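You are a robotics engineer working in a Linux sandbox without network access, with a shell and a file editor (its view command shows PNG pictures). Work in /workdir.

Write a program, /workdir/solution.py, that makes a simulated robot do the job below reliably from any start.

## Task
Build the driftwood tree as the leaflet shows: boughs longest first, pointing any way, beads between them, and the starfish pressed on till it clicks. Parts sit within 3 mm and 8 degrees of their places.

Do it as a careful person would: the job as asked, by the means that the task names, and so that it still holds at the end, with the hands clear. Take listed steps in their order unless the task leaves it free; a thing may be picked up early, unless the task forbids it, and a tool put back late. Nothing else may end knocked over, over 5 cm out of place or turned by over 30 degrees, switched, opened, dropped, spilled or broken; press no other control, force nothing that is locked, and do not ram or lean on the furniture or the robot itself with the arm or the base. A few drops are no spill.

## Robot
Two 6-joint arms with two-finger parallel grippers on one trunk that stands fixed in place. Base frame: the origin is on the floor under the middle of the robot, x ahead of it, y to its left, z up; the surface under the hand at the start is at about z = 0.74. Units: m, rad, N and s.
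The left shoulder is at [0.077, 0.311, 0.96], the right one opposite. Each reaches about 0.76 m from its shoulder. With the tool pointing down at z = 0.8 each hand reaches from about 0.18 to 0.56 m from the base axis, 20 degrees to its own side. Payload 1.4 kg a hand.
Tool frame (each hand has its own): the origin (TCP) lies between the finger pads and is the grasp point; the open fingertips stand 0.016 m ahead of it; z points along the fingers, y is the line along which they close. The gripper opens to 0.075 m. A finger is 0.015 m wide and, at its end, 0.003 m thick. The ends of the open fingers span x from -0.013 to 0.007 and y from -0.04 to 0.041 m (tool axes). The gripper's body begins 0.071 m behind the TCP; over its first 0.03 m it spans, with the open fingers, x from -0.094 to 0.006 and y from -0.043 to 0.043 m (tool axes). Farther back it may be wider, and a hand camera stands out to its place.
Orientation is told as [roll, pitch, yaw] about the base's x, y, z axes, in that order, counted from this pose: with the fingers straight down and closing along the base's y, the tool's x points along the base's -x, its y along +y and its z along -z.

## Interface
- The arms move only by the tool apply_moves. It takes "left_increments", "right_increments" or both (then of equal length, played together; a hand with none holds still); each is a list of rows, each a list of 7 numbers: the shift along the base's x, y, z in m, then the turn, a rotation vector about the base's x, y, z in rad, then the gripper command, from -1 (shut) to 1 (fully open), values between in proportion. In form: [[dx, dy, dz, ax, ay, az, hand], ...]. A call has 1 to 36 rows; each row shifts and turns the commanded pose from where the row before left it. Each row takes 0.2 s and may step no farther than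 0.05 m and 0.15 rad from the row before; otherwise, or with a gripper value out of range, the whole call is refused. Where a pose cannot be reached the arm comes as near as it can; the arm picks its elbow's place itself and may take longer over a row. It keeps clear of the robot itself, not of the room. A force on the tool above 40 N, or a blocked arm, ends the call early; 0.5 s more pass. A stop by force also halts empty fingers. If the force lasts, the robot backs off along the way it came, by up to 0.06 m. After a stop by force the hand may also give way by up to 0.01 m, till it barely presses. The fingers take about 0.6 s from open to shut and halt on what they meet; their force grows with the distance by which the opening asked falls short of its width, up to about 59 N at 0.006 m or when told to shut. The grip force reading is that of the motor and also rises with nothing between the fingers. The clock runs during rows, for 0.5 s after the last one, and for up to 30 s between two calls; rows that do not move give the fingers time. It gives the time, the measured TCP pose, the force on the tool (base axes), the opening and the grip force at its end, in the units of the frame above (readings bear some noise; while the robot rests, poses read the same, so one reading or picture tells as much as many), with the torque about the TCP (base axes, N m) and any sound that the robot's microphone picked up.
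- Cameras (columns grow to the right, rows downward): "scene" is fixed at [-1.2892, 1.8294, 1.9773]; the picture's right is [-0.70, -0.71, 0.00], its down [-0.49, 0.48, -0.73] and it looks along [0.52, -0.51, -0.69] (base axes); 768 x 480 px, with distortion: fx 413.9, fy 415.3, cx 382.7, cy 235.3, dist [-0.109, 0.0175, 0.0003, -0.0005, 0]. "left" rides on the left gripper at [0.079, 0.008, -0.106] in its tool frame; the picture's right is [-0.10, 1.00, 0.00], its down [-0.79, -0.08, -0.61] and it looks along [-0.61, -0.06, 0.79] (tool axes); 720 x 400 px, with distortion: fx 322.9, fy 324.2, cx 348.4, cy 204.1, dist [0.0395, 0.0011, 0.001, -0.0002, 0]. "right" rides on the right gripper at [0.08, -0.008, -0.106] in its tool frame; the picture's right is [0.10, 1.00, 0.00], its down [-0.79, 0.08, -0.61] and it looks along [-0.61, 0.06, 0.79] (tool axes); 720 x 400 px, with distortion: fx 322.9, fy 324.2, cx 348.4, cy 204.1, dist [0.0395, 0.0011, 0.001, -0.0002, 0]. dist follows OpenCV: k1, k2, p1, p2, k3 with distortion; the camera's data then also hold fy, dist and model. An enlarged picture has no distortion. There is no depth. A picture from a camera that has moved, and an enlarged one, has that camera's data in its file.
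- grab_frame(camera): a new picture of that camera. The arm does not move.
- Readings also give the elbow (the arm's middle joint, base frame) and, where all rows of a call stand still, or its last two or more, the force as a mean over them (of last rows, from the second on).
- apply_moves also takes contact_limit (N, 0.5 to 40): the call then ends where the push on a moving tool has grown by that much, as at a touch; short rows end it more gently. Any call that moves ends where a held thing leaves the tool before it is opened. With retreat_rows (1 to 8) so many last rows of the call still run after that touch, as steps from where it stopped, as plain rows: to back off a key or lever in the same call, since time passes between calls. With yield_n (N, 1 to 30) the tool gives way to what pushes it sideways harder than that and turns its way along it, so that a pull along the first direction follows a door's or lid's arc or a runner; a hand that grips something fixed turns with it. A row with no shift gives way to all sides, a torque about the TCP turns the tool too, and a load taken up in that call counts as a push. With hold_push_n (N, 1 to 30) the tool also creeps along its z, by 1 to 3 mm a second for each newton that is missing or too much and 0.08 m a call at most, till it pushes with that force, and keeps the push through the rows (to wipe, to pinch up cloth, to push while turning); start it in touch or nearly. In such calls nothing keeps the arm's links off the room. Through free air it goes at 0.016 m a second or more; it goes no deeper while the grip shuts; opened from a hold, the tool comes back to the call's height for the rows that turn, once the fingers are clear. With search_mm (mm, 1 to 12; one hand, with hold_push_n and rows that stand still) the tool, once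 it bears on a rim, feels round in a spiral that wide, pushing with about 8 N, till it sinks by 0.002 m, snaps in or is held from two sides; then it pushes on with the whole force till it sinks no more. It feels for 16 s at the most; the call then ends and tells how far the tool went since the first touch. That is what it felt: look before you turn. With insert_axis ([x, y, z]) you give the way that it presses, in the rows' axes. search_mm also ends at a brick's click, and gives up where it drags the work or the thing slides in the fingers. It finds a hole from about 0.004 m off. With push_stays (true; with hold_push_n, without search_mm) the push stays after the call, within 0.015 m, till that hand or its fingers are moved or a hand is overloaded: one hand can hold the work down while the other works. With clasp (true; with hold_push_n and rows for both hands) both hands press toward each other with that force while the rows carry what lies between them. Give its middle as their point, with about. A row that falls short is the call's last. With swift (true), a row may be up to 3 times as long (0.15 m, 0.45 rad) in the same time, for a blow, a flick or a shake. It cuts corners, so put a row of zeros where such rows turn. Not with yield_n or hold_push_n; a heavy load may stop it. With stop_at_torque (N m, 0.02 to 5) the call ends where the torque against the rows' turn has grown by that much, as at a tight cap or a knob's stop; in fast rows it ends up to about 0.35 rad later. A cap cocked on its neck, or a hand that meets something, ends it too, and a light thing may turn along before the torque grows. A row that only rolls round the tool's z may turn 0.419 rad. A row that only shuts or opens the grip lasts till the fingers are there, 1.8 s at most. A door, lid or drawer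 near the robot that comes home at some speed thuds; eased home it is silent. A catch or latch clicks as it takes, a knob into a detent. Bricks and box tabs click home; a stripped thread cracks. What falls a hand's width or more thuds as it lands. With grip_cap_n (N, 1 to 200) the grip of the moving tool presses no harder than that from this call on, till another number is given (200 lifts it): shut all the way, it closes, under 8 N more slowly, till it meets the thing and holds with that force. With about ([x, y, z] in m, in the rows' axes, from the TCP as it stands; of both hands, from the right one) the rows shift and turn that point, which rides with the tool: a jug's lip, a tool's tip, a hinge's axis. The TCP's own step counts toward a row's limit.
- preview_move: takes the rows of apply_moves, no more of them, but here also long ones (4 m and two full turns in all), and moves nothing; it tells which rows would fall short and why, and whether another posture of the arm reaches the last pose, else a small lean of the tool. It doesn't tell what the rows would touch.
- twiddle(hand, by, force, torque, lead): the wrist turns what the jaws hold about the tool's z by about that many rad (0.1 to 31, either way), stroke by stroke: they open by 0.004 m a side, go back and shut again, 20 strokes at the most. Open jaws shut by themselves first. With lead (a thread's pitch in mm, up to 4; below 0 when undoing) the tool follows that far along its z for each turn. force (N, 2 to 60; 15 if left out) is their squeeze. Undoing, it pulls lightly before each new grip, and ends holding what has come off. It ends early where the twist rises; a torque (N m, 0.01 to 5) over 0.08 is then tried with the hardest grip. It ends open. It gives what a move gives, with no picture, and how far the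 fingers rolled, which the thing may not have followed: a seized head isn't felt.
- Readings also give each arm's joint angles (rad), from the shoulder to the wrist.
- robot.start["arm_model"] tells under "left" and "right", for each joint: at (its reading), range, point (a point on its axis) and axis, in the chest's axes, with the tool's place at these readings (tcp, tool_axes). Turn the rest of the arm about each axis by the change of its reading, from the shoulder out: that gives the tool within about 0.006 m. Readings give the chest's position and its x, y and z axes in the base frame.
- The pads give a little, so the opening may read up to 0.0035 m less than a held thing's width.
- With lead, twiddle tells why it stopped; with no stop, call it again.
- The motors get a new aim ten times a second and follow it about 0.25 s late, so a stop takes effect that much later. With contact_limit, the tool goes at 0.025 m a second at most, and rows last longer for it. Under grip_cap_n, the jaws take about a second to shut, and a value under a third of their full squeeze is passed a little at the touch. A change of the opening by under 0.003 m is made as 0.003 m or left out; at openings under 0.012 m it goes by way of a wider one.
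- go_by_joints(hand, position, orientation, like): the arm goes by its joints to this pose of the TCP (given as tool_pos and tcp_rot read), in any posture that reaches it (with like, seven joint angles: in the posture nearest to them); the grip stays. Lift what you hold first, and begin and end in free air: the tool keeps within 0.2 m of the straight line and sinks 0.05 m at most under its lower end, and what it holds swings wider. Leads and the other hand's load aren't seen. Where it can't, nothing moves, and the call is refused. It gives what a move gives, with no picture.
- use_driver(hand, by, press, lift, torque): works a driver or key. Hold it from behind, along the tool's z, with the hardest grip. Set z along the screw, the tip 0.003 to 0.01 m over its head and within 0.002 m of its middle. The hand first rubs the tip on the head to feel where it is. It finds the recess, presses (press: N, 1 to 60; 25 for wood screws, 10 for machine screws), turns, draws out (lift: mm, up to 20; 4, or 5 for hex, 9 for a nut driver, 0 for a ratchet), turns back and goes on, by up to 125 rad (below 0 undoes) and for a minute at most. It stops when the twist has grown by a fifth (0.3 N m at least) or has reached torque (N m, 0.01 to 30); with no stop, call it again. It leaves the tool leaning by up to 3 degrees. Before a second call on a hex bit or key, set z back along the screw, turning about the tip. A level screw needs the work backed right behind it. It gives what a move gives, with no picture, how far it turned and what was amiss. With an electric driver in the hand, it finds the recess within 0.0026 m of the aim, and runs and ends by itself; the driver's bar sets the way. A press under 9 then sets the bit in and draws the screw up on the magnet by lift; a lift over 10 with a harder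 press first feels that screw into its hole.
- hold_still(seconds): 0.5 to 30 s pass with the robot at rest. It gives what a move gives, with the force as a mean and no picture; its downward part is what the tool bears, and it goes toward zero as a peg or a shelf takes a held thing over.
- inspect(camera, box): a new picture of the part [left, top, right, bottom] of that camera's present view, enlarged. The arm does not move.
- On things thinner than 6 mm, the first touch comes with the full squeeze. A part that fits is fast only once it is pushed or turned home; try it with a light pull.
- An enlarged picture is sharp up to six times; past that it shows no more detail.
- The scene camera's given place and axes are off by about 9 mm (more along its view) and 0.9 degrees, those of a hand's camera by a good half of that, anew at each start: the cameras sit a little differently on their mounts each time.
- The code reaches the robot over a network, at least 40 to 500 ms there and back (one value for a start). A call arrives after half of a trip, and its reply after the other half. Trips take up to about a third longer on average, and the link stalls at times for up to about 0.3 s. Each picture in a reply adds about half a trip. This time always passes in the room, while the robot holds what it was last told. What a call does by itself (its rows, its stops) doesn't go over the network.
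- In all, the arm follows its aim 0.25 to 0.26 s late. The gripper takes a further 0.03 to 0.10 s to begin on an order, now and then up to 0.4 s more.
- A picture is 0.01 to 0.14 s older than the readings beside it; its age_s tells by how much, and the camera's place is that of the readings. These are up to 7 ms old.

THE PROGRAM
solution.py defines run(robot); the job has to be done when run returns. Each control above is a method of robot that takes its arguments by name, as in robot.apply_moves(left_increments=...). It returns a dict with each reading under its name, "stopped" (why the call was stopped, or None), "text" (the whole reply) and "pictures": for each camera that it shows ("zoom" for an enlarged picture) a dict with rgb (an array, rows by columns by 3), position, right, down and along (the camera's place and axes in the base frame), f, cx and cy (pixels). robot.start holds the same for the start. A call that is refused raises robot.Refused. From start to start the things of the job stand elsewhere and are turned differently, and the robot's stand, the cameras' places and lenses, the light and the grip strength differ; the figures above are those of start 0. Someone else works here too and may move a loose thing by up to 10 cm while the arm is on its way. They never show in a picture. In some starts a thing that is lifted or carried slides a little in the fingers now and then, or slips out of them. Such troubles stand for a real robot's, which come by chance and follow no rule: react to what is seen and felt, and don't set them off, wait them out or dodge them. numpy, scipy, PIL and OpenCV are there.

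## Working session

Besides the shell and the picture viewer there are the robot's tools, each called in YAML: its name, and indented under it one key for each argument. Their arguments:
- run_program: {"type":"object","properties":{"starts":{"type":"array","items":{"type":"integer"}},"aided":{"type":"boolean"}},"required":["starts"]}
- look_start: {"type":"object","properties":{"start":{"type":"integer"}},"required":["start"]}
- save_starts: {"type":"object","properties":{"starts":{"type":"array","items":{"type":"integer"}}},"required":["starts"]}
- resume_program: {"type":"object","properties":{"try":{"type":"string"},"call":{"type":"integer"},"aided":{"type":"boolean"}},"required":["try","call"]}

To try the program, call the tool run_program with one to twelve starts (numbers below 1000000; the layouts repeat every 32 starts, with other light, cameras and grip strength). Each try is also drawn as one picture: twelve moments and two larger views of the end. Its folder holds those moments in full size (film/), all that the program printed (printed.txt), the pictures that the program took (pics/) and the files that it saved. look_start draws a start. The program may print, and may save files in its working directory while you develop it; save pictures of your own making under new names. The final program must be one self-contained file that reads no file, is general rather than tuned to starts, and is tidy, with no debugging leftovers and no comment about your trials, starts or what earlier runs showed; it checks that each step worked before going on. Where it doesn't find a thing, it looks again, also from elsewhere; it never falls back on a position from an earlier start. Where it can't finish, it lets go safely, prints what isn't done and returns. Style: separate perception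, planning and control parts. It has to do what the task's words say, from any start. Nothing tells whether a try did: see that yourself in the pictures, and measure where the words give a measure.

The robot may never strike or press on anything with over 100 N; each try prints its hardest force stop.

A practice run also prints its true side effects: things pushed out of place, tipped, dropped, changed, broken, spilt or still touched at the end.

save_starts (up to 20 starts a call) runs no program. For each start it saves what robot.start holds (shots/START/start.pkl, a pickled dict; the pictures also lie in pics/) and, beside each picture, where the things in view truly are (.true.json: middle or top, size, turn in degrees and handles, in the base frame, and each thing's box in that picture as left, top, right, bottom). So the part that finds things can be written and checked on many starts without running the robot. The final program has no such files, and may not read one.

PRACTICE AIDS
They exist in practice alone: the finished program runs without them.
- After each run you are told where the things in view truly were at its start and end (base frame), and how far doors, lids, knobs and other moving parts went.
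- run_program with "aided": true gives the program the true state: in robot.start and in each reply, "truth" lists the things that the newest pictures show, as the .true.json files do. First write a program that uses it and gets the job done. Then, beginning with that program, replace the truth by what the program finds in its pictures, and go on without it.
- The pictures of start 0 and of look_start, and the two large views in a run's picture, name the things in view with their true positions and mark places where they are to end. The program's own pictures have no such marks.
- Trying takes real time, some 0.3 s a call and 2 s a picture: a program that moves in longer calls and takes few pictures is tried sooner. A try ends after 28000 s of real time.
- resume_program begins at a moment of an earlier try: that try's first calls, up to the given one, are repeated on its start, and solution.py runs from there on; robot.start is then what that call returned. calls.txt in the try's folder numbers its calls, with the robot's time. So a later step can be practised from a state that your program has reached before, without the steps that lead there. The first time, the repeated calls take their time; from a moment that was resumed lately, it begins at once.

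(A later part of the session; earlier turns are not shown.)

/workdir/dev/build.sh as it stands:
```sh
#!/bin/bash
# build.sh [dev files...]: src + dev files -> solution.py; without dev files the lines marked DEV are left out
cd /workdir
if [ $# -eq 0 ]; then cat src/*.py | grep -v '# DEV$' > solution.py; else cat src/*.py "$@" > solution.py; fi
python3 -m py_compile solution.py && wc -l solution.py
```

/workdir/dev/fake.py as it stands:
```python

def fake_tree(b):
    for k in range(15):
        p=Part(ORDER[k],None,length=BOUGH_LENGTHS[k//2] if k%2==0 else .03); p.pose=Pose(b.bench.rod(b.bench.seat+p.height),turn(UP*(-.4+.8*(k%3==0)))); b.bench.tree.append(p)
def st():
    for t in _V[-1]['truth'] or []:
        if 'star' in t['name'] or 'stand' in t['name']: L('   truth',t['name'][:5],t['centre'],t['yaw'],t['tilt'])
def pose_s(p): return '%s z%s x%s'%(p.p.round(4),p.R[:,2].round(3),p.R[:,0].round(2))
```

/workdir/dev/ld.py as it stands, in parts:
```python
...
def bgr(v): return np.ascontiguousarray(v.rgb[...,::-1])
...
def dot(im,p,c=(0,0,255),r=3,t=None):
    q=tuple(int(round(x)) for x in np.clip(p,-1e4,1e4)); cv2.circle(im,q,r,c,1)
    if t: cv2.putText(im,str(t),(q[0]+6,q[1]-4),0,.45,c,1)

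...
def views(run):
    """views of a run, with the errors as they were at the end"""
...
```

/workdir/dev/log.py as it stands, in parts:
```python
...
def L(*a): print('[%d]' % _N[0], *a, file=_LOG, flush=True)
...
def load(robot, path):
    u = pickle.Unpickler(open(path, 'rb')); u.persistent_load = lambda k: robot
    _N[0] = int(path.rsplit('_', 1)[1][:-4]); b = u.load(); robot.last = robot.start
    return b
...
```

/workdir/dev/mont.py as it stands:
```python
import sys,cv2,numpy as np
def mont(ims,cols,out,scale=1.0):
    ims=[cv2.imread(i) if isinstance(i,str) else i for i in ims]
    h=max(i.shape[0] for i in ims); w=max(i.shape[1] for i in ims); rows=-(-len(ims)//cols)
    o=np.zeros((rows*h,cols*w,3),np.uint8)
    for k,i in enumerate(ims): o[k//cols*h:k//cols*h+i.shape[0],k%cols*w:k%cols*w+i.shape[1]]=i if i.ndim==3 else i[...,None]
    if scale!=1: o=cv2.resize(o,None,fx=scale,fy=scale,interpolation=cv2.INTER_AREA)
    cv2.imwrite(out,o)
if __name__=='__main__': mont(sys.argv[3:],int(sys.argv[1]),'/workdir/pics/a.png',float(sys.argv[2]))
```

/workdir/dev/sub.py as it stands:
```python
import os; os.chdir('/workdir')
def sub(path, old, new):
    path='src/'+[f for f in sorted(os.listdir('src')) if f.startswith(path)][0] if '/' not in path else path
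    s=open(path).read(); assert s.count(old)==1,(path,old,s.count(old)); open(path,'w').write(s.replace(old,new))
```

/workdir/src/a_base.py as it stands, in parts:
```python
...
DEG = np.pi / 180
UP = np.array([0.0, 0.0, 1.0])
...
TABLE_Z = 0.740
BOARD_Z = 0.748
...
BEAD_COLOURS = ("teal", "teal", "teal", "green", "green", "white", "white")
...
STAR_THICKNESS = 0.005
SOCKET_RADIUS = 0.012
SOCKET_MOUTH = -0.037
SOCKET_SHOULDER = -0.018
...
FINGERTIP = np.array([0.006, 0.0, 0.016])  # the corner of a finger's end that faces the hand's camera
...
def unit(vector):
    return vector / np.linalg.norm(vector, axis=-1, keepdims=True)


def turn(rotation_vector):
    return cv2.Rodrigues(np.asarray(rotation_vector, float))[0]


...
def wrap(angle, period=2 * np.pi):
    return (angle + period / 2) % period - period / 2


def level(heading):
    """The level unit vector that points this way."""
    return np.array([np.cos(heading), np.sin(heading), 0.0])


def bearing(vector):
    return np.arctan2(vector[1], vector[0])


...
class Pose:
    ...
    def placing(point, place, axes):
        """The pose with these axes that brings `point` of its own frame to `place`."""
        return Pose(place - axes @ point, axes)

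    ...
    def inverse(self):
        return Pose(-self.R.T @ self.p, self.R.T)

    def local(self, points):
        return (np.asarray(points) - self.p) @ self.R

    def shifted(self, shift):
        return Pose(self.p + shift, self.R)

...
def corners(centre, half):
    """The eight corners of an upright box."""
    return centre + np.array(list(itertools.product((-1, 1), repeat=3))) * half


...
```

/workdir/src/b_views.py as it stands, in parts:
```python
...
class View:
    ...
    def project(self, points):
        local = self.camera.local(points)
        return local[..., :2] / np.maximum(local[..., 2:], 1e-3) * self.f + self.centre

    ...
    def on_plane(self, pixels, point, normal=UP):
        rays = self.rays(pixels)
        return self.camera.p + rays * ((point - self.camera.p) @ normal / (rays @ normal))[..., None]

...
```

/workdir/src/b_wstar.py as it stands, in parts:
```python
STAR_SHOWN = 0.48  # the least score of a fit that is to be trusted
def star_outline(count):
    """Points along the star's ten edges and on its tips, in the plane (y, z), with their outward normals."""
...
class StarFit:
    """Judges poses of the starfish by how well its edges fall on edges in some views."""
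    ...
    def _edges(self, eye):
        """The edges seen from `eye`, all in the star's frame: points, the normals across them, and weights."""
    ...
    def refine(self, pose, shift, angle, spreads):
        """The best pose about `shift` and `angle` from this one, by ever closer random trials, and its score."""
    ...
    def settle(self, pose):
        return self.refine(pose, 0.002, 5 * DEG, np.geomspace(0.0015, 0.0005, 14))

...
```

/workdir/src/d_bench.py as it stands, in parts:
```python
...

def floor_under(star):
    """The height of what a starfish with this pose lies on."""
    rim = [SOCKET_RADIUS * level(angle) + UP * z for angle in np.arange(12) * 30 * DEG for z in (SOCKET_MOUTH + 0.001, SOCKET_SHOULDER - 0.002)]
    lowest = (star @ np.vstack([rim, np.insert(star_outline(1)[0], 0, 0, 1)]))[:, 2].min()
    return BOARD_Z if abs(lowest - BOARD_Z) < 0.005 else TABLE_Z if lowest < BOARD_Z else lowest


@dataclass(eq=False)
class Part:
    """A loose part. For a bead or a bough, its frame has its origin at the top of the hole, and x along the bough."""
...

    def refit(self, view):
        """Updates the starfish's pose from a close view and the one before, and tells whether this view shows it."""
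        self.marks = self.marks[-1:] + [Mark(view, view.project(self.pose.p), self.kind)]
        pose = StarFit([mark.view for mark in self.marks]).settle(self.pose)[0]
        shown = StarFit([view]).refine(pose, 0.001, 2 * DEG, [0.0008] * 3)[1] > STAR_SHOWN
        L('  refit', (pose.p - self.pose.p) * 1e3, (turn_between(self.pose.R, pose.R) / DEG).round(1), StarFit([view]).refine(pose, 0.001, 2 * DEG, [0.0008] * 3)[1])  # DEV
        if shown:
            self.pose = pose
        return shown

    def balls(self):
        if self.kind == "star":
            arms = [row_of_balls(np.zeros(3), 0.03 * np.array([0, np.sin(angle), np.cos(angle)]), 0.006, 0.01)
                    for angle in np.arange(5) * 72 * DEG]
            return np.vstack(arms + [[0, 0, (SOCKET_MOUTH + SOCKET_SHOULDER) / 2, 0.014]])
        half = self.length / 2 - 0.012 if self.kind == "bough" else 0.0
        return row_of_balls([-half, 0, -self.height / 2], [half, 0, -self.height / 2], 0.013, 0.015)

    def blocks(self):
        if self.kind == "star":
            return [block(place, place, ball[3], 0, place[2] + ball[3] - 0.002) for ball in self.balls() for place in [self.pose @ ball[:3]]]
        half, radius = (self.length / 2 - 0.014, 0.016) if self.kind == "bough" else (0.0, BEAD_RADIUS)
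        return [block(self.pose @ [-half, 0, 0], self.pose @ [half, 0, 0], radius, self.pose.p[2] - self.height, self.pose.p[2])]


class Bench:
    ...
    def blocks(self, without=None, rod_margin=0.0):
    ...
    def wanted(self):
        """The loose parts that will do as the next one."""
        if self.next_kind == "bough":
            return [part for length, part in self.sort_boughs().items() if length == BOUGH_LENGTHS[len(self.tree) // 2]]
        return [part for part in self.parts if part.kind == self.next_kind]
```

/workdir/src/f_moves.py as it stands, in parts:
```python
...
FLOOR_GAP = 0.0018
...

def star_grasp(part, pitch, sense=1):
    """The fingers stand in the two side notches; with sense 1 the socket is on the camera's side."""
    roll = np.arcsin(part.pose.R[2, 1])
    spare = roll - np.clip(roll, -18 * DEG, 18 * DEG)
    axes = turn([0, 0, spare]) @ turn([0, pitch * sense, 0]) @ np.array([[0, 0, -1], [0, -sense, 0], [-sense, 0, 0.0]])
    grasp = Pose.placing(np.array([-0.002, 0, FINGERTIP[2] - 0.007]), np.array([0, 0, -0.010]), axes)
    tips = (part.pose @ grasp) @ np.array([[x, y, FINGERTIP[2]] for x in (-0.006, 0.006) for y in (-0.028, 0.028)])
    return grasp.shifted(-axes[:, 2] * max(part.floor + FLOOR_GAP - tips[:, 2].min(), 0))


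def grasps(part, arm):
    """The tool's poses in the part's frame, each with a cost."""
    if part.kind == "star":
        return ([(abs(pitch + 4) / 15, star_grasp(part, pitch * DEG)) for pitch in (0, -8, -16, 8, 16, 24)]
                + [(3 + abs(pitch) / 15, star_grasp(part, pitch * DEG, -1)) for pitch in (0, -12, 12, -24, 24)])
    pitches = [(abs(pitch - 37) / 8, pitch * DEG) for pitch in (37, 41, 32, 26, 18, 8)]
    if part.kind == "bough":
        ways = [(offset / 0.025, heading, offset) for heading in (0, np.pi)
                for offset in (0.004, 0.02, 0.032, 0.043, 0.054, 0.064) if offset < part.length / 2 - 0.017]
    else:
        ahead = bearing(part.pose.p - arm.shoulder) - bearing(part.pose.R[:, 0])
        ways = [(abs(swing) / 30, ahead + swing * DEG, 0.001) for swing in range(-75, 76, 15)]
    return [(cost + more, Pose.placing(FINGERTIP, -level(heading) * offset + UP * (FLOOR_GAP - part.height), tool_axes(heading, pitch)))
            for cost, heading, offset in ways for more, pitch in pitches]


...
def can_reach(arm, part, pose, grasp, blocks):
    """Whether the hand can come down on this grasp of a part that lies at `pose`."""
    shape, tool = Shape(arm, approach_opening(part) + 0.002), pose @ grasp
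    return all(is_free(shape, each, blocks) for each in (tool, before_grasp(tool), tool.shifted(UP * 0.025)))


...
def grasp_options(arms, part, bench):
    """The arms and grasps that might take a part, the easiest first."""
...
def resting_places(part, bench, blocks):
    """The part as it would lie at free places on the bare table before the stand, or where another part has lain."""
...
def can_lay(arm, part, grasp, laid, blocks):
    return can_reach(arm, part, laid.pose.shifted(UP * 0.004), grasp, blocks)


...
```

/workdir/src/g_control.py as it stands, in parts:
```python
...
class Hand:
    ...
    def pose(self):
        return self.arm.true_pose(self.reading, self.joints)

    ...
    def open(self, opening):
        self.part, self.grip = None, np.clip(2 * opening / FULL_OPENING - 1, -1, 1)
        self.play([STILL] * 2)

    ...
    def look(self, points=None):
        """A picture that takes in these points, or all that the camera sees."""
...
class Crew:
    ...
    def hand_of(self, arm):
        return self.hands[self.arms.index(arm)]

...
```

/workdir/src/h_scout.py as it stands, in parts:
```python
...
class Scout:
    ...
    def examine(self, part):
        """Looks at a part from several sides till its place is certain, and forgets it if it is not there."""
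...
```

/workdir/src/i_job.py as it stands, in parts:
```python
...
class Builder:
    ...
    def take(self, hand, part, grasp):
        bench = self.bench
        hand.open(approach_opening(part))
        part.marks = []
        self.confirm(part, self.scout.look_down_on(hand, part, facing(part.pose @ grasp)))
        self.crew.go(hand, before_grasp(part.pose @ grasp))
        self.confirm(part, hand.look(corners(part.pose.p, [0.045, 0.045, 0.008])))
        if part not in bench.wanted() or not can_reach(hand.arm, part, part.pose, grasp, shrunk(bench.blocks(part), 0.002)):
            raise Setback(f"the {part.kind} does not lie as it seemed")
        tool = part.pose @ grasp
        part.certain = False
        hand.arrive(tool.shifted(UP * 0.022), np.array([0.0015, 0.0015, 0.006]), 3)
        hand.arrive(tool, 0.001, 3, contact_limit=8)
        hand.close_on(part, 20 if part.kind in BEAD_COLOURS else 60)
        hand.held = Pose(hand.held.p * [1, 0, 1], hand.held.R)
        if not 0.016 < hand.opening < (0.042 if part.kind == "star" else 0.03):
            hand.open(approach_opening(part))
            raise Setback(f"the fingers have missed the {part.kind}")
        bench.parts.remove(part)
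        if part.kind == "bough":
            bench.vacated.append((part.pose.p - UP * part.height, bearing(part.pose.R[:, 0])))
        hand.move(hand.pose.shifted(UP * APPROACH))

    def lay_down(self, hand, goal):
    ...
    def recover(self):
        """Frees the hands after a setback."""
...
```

View /workdir/pics/a.png

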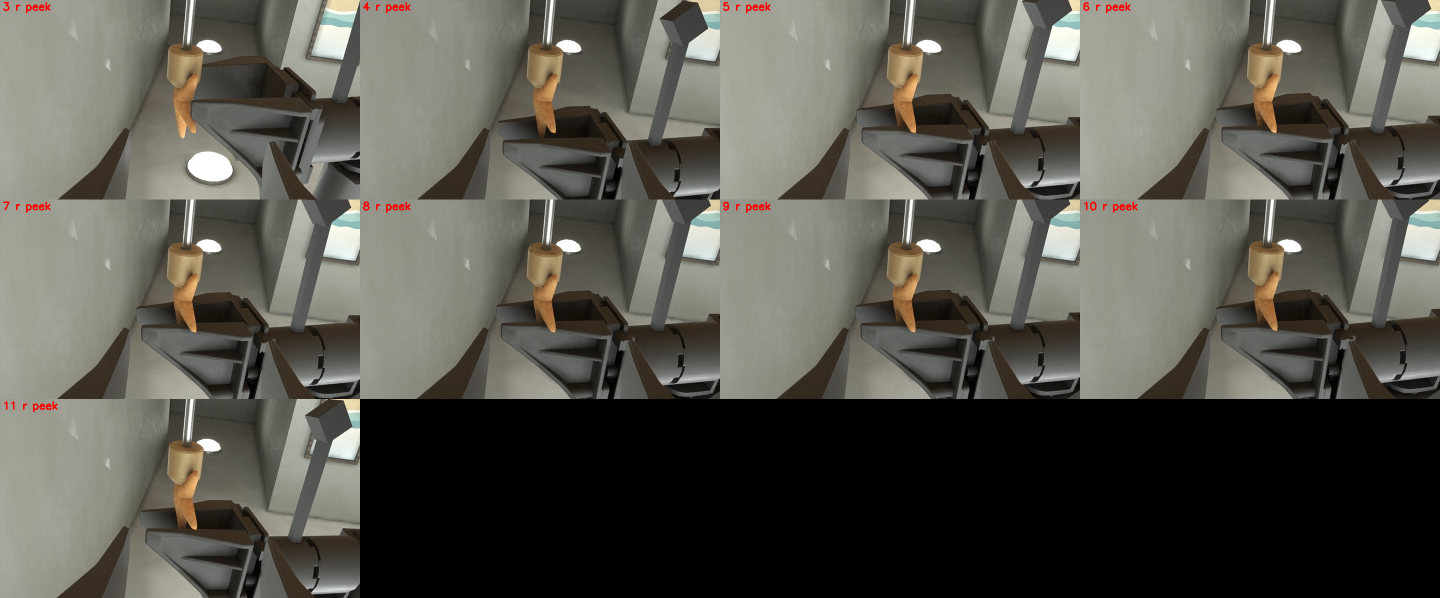

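```bash
cd /workdir
awk '{n=substr($1,2)+0; if (n>=72 && n<=84) print}' runs/025_start0/log.txt | grep -v " pic \|_travel\|score" | cut -c1-200
cat > dev/t26.py <<'E'
exec(open('/workdir/dev/ld.py').read())
def draw(v,pose,c=(0,0,255)):
    im=bgr(v).copy(); f=StarFit([v]); pts=f._edges(pose.local(v.camera.p))[0]
    for p in v.project(pose@pts): dot(im,p,c,1)
    return im
if __name__=='__main__':
  ims=[]
  for run in ('024_start0','025_start0'):
    V=views(run)
    for k,v in enumerate(V):
        if v.who[0]=='dev_run' and v.opening<.05:
            t=[t for t in v.truth if 'star' in t['name']][0]; sense=-1 if (run=='024_start0' or k<7) else 1
            axes=np.array([[0, 0, -1], [0, -sense, 0], [-sense, 0, 0.0]]); g=Pose.placing(np.array([-0.002,0,.011]),np.array([0,0,-.01]),axes); p0=v.tool@g.inverse()
            f=StarFit([v]); R=[]
            for a in (-24,0,24):
                h=g.inverse(); piv=np.array([0,0,.011]); T=turn([0,a*DEG,0]); h=Pose(piv+T@(h.p-piv),T@h.R)
                R.append(f.settle(f.refine(v.tool@h,.003,10*DEG,np.geomspace(.0025,.001,10))[0]))
            p,sc=max(R,key=lambda r:r[1]); z=p.R[:,2]
            print(run,k,'%.3f'%v.opening,[round(r[1],2) for r in R],'tilt %.0f yaw %.0f'%(np.arccos(z[2])/DEG,wrap(bearing(z)+np.pi/2)/DEG),t['tilt'],t['yaw'],(v.tool.inverse()@p).p)
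            ims.append(cv2.resize(draw(v,p)[60:330,220:480],None,fx=1.5,fy=1.5))
  mont(ims,5,'/workdir/pics/a.png',.75)
E
python3 dev/t26.py
```

```text
[72] plan [ 0.4236 -0.0128  0.7557] z[-0.941  0.182 -0.285] x[-0.27  0.12  0.96] 0.748 right False [ 0.0111  0.     -0.008 ] z[-1.  0.  0.] x[0. 0. 1.] [0.3491 0.0745 0.7505] z[ 0.84  -0.485 -0.242] x
[72]    truth starf [0.43, -0.014, 0.756] -100.0 105
[73]  mv r 2 open/take/dev_run/run d [0. 0. 0.] p [0.4074, -0.045, 0.8217] F [0.2, 0.7, 0.8] w 0.0559 0.1
[75]   refit [-4.0829 -0.1945  7.9788] [ 5.  11.5  4.3] 0.6377872333846449
[77]   refit [ 5.0057 -1.392  -6.8837] [-0.5 -5.7 -0.9] 0.6257178788086629
[78]  mv r 12 arrive/take d [ 18.8  -4.9 -44.5] p [0.4357, -0.0167, 0.7921] F [-0.7, 0.1, -0.1] w 0.0559 0.2
[79]  mv r 4 arrive/take d [-0.5 -1.6 -0. ] p [0.4349, -0.0183, 0.7898] F [0.1, -0.4, -0.4] w 0.0559 0.0
[80]  mv r 9 arrive/take d [  0.3   0.1 -21.6] p [0.4348, -0.019, 0.7696] F [-0.1, -0.5, 0.9] w 0.0559 0.1
[81]  mv r 4 arrive/take d [ 0.4  0.8 -1.4] p [0.4346, -0.0187, 0.7677] F [-1.4, -0.4, -0.5] w 0.0559 0.0
[82]  mv r 2 close_on/take/dev_run/run d [0. 0. 0.] p [0.4432, -0.0142, 0.7775] F [-1.3, 0.1, 3.3] w 0.0228 59.4
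[83]  mv r 14 take/dev_run d [ 0.2 -0.2 59.7] p [0.4352, -0.0212, 0.8227] F [2.9, 2.4, -0.9] w 0.0228 59.3
[83] held [ 0.4166 -0.0163  0.8024] z[-0.98   0.134 -0.146] x[-0.14  0.06  0.99] 0.0228
[84]    truth starf [0.426, -0.015, 0.812] -84.0 77
024_start0 5 0.036 [np.float64(0.56), np.float64(0.56), np.float64(0.56)] tilt 100 yaw -99 97 -99.0 [0.0024 0.0006 0.0189]
025_start0 5 0.023 [np.float64(0.44), np.float64(0.46), np.float64(0.42)] tilt 85 yaw -116 77 -84.0 [ 0.0178 -0.0104 -0.0018]
025_start0 11 0.042 [np.float64(0.41), np.float64(0.41), np.float64(0.46)] tilt 143 yaw -65 104 68.0 [-0.0205  0.009   0.0129]
025_start0 17 0.035 [np.float64(0.4), np.float64(0.46), np.float64(0.46)] tilt 106 yaw 95 108 92.0 [-0.0074  0.0014  0.0145]
025_start0 18 0.035 [np.float64(0.65), np.float64(0.65), np.float64(0.65)] tilt 3 yaw 88 4 68.0 [-0.0081  0.001   0.0174]
```

View /workdir/pics/a.png

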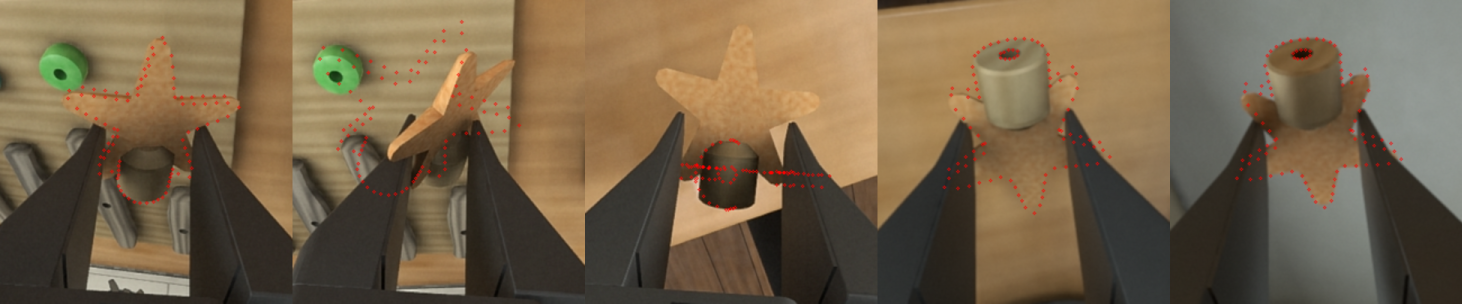

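```bash
cd /workdir; python3 - <<'E'
exec(open('/workdir/dev/sub.py').read())
s=open('src/d_bench.py').read()
i=s.index('def floor_under'); j=s.index('@dataclass')
s=s[:i]+'''def floor_under(star):
    """The height of what a starfish with this pose lies on; the higher one where it lies across a board's edge."""
    socket = star @ np.array([SOCKET_RADIUS * level(angle) + UP * (SOCKET_SHOULDER - 0.002) for angle in np.arange(12) * 30 * DEG])
    arms = star @ np.insert(star_outline(0)[0], 0, 0, 1)
    height = max(socket[:, 2].min(), arms[:, 2].min() - STAR_THICKNESS / 2)
    return TABLE_Z if height < TABLE_Z + 0.0035 else BOARD_Z if height < BOARD_Z + 0.005 else height


'''+s[j:]
i=s.index('    def refit'); j=s.index('    def balls')
s=s[:i]+'''    def refit(self, view):
        """Tells whether a close view shows the starfish where it was, and then refines its pose."""
        seen, score = StarFit([view]).settle(self.pose)
        miss = np.linalg.norm(np.cross(unit(seen.p - view.camera.p), self.pose.p - view.camera.p))
        L('  refit %.2f miss %.1f' % (score, miss * 1e3))  # DEV
        if score < STAR_SHOWN or miss > 0.005:
            return False
        self.pose = self.pose.shifted(view.on_plane(view.project(seen @ STAR_GRIP), self.pose @ STAR_GRIP) - self.pose @ STAR_GRIP)
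        return True

'''+s[j:]
open('src/d_bench.py','w').write(s)
sub('a_','SOCKET_RADIUS = 0.012\n','STAR_GRIP = np.array([0.0, 0.0, -0.010])  # between the two side notches\nSOCKET_RADIUS = 0.012\n')
s=open('src/f_moves.py').read()
i=s.index('def star_grasp'); j=s.index('def grasps')
s=s[:i]+'''ROLL = [0.5]  # DEV


def star_grasp(part, pitch, sense=1):
    """The fingers stand in the two side notches; with sense 1 the socket is on the camera's side."""
    roll = np.arcsin(part.pose.R[2, 1]) * np.sign(part.pose.R[2, 0])
    axes = turn([0, 0, roll * ROLL[0]]) @ turn([0, pitch * sense, 0]) @ np.array([[0, 0, -1], [0, -sense, 0], [-sense, 0, 0.0]])
    grasp = Pose.placing(np.array([-0.002, 0, FINGERTIP[2] - 0.009]), STAR_GRIP, axes)
    tips = (part.pose @ grasp) @ np.array([[x, y, FINGERTIP[2]] for x in (-0.006, 0.006) for y in (-0.028, 0.028)])
    return grasp.shifted(-axes[:, 2] * max(part.floor + FLOOR_GAP / 3 - tips[:, 2].min(), 0))


'''+s[j:]
s=s.replace(" * np.sign(part.pose.R[2, 0])","")
open('src/f_moves.py','w').write(s)
sub('i_','20 if part.kind in BEAD_COLOURS else 60','60 if part.kind == "bough" else 20')
E
cat > dev/e17.py <<'E'

def dev_run(robot):
    b=load(robot,'/workdir/runs/023_start0/state_66.pkl'); fake_tree(b); bench=b.bench; rnd=np.random.default_rng(1); arms=b.crew.arms
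    for k in range(12):
        ROLL[0]=(1,.5,0)[k%3]
        try:
            b.recover(); part=bench.wanted()[0]; b.scout.examine(part); blocks=bench.blocks(part)
            opts=[o for o in itertools.islice((o for o in grasp_options(arms,part,bench) if can_reach(o[0],part,part.pose,o[1],blocks)),8)]
            arm,grasp=opts[0] if k%2==0 else opts[rnd.integers(len(opts))]
            L('== try',k,'spare',ROLL[0],arm.side,pose_s(part.pose),part.floor,'| grasp',pose_s(grasp)); st()
            hand=b.crew.hand_of(arm); b.take(hand,part,grasp); L('held',pose_s(hand.held),hand.opening); hand.look(corners(hand.pose@hand.held.p,[.035]*3)); st()
            places=[l for l in itertools.islice(resting_places(part,bench,blocks),40) if can_lay(arm,part,grasp,l,blocks)]
            b.lay_down(hand,places[rnd.integers(len(places))].pose)
        except Setback as e: L('SETBACK',e)
E
dev/build.sh dev/fake.py dev/e17.py dev/log.py
```

```text
1904 solution.py
```

resume_program:
  try: "023_start0"
  call: 66
  aided: true

```text
start 0: the program ran to its end; ended at 872 s after 314 calls; force stops 0; side effects: none; picture: runs/028_start0/film.png
truly, at the start (base frame, m): driftwood bough middle [0.532, -0.185, 0.755], turned 5.0 degrees; teal glass bead middle [0.513, 0.291, 0.754], turned -92.0 degrees; driftwood bough middle [0.524, 0.464, 0.755], turned -4.0 degrees; teal glass bead middle [0.454, -0.132, 0.754], turned -87.0 degrees; driftwood bough middle [0.547, 0.348, 0.755], turned -1.0 degrees; teal glass bead middle [0.432, 0.41, 0.754], turned -92.0 degrees; driftwood bough middle [0.562, -0.068, 0.755], turned 5.0 degrees; green glass bead middle [0.441, -0.075, 0.754], turned -87.0 degrees; driftwood bough middle [0.574, -0.125, 0.755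], turned 1.0 degrees; green glass bead middle [0.426, 0.352, 0.754], turned -92.0 degrees; driftwood bough middle [0.577, 0.404, 0.755], turned -1.0 degrees; white glass bead middle [0.487, 0.408, 0.754], turned -92.0 degrees; driftwood bough middle [0.585, -0.009, 0.755], turned 5.0 degrees; white glass bead middle [0.459, 0.289, 0.754], turned -12.0 degrees; driftwood bough middle [0.59, 0.288, 0.755], turned -4.0 degrees; starfish topper middle [0.43, -0.014, 0.756], turned -100.0 degrees
truly, at the end (base frame, m): driftwood bough middle [0.532, -0.185, 0.755], turned 5.0 degrees; teal glass bead middle [0.513, 0.291, 0.754], turned -92.0 degrees; driftwood bough middle [0.524, 0.464, 0.755], turned -4.0 degrees; teal glass bead middle [0.454, -0.132, 0.754], turned -87.0 degrees; driftwood bough middle [0.547, 0.348, 0.755], turned -1.0 degrees; teal glass bead middle [0.432, 0.41, 0.754], turned -92.0 degrees; driftwood bough middle [0.562, -0.068, 0.755], turned 5.0 degrees; green glass bead middle [0.441, -0.075, 0.754], turned -87.0 degrees; driftwood bough middle [0.574, -0.125, 0.755], turned 1.0 degrees; green glass bead middle [0.426, 0.352, 0.754], turned -92.0 degrees; driftwood bough middle [0.577, 0.404, 0.755], turned -1.0 degrees; white glass bead middle [0.487, 0.408, 0.754], turned -92.0 degrees; driftwood bough middle [0.585, -0.009, 0.755], turned 5.0 degrees; white glass bead middle [0.459, 0.289, 0.754], turned -12.0 degrees; driftwood bough middle [0.59, 0.288, 0.755], turned -4.0 degrees; starfish topper middle [0.32, 0.145, 0.748], turned 62.0 degrees
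```

```bash
cd /workdir; wc -l src/*.py; ls dev runs
```

```text
  268 src/a_base.py
   69 src/b_vheld.py
  307 src/b_views.py
  126 src/b_wstar.py
  102 src/c_calib.py
  150 src/d_bench.py
  122 src/e_plan.py
  143 src/f_moves.py
  176 src/g_control.py
  191 src/h_scout.py
  170 src/i_job.py
 1824 total
dev:
D.pkl
build.sh
cal1.pkl
cal1.py
cal2.py
cals.pkl
e1.py
e10.py
e11.py
e12.py
e13.py
e14.py
e15.py
e16.py
e17.py
e2.py
e3.py
e4.py
e5.py
e6.py
e7.py
e8.py
e9.py
fake.py
gauge.pkl
gtcal.pkl
gtcal.py
h.py
kin.py
lay.pkl
ld.py
log.py
marks22.pkl
marks22b.pkl
mont.py
p1.py
pnp0.py
rows.pkl
s.sh
starfit.pkl
sub.py
t1.py
t10.py
t11.py
t12.py
t13.py
t14.py
t15.py
t16.py
t17.py
t18.py
t19.py
t2.py
t20.py
t21.py
t22.py
t23.py
t24.py
t25.py
t26.py
t3.py
t4.py
t5.py
t6.py
t7.py
t8.py
t9.py
t_ik.py
v.py

runs:
002_start1
003_start0
004_start0
005_start0
006_start0
006_start2
006_start6
007_start0
008_start0
009_start0
009_start11
009_start14
009_start16
009_start17
009_start19
009_start2
009_start3
009_start4
009_start5
009_start6
009_start9
010_start0
011_start11
011_start14
011_start16
011_start17
011_start2
011_start3
011_start5
011_start6
011_start9
012_start0
013_start0
014_start0
015_start0
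016_start0
017_start0
018_start0
019_start0
020_start0
021_start0
022_start0
022_start2
022_start9
023_start0
023_start4
024_start0
025_start0
026_start0
027_start0
028_start0
```

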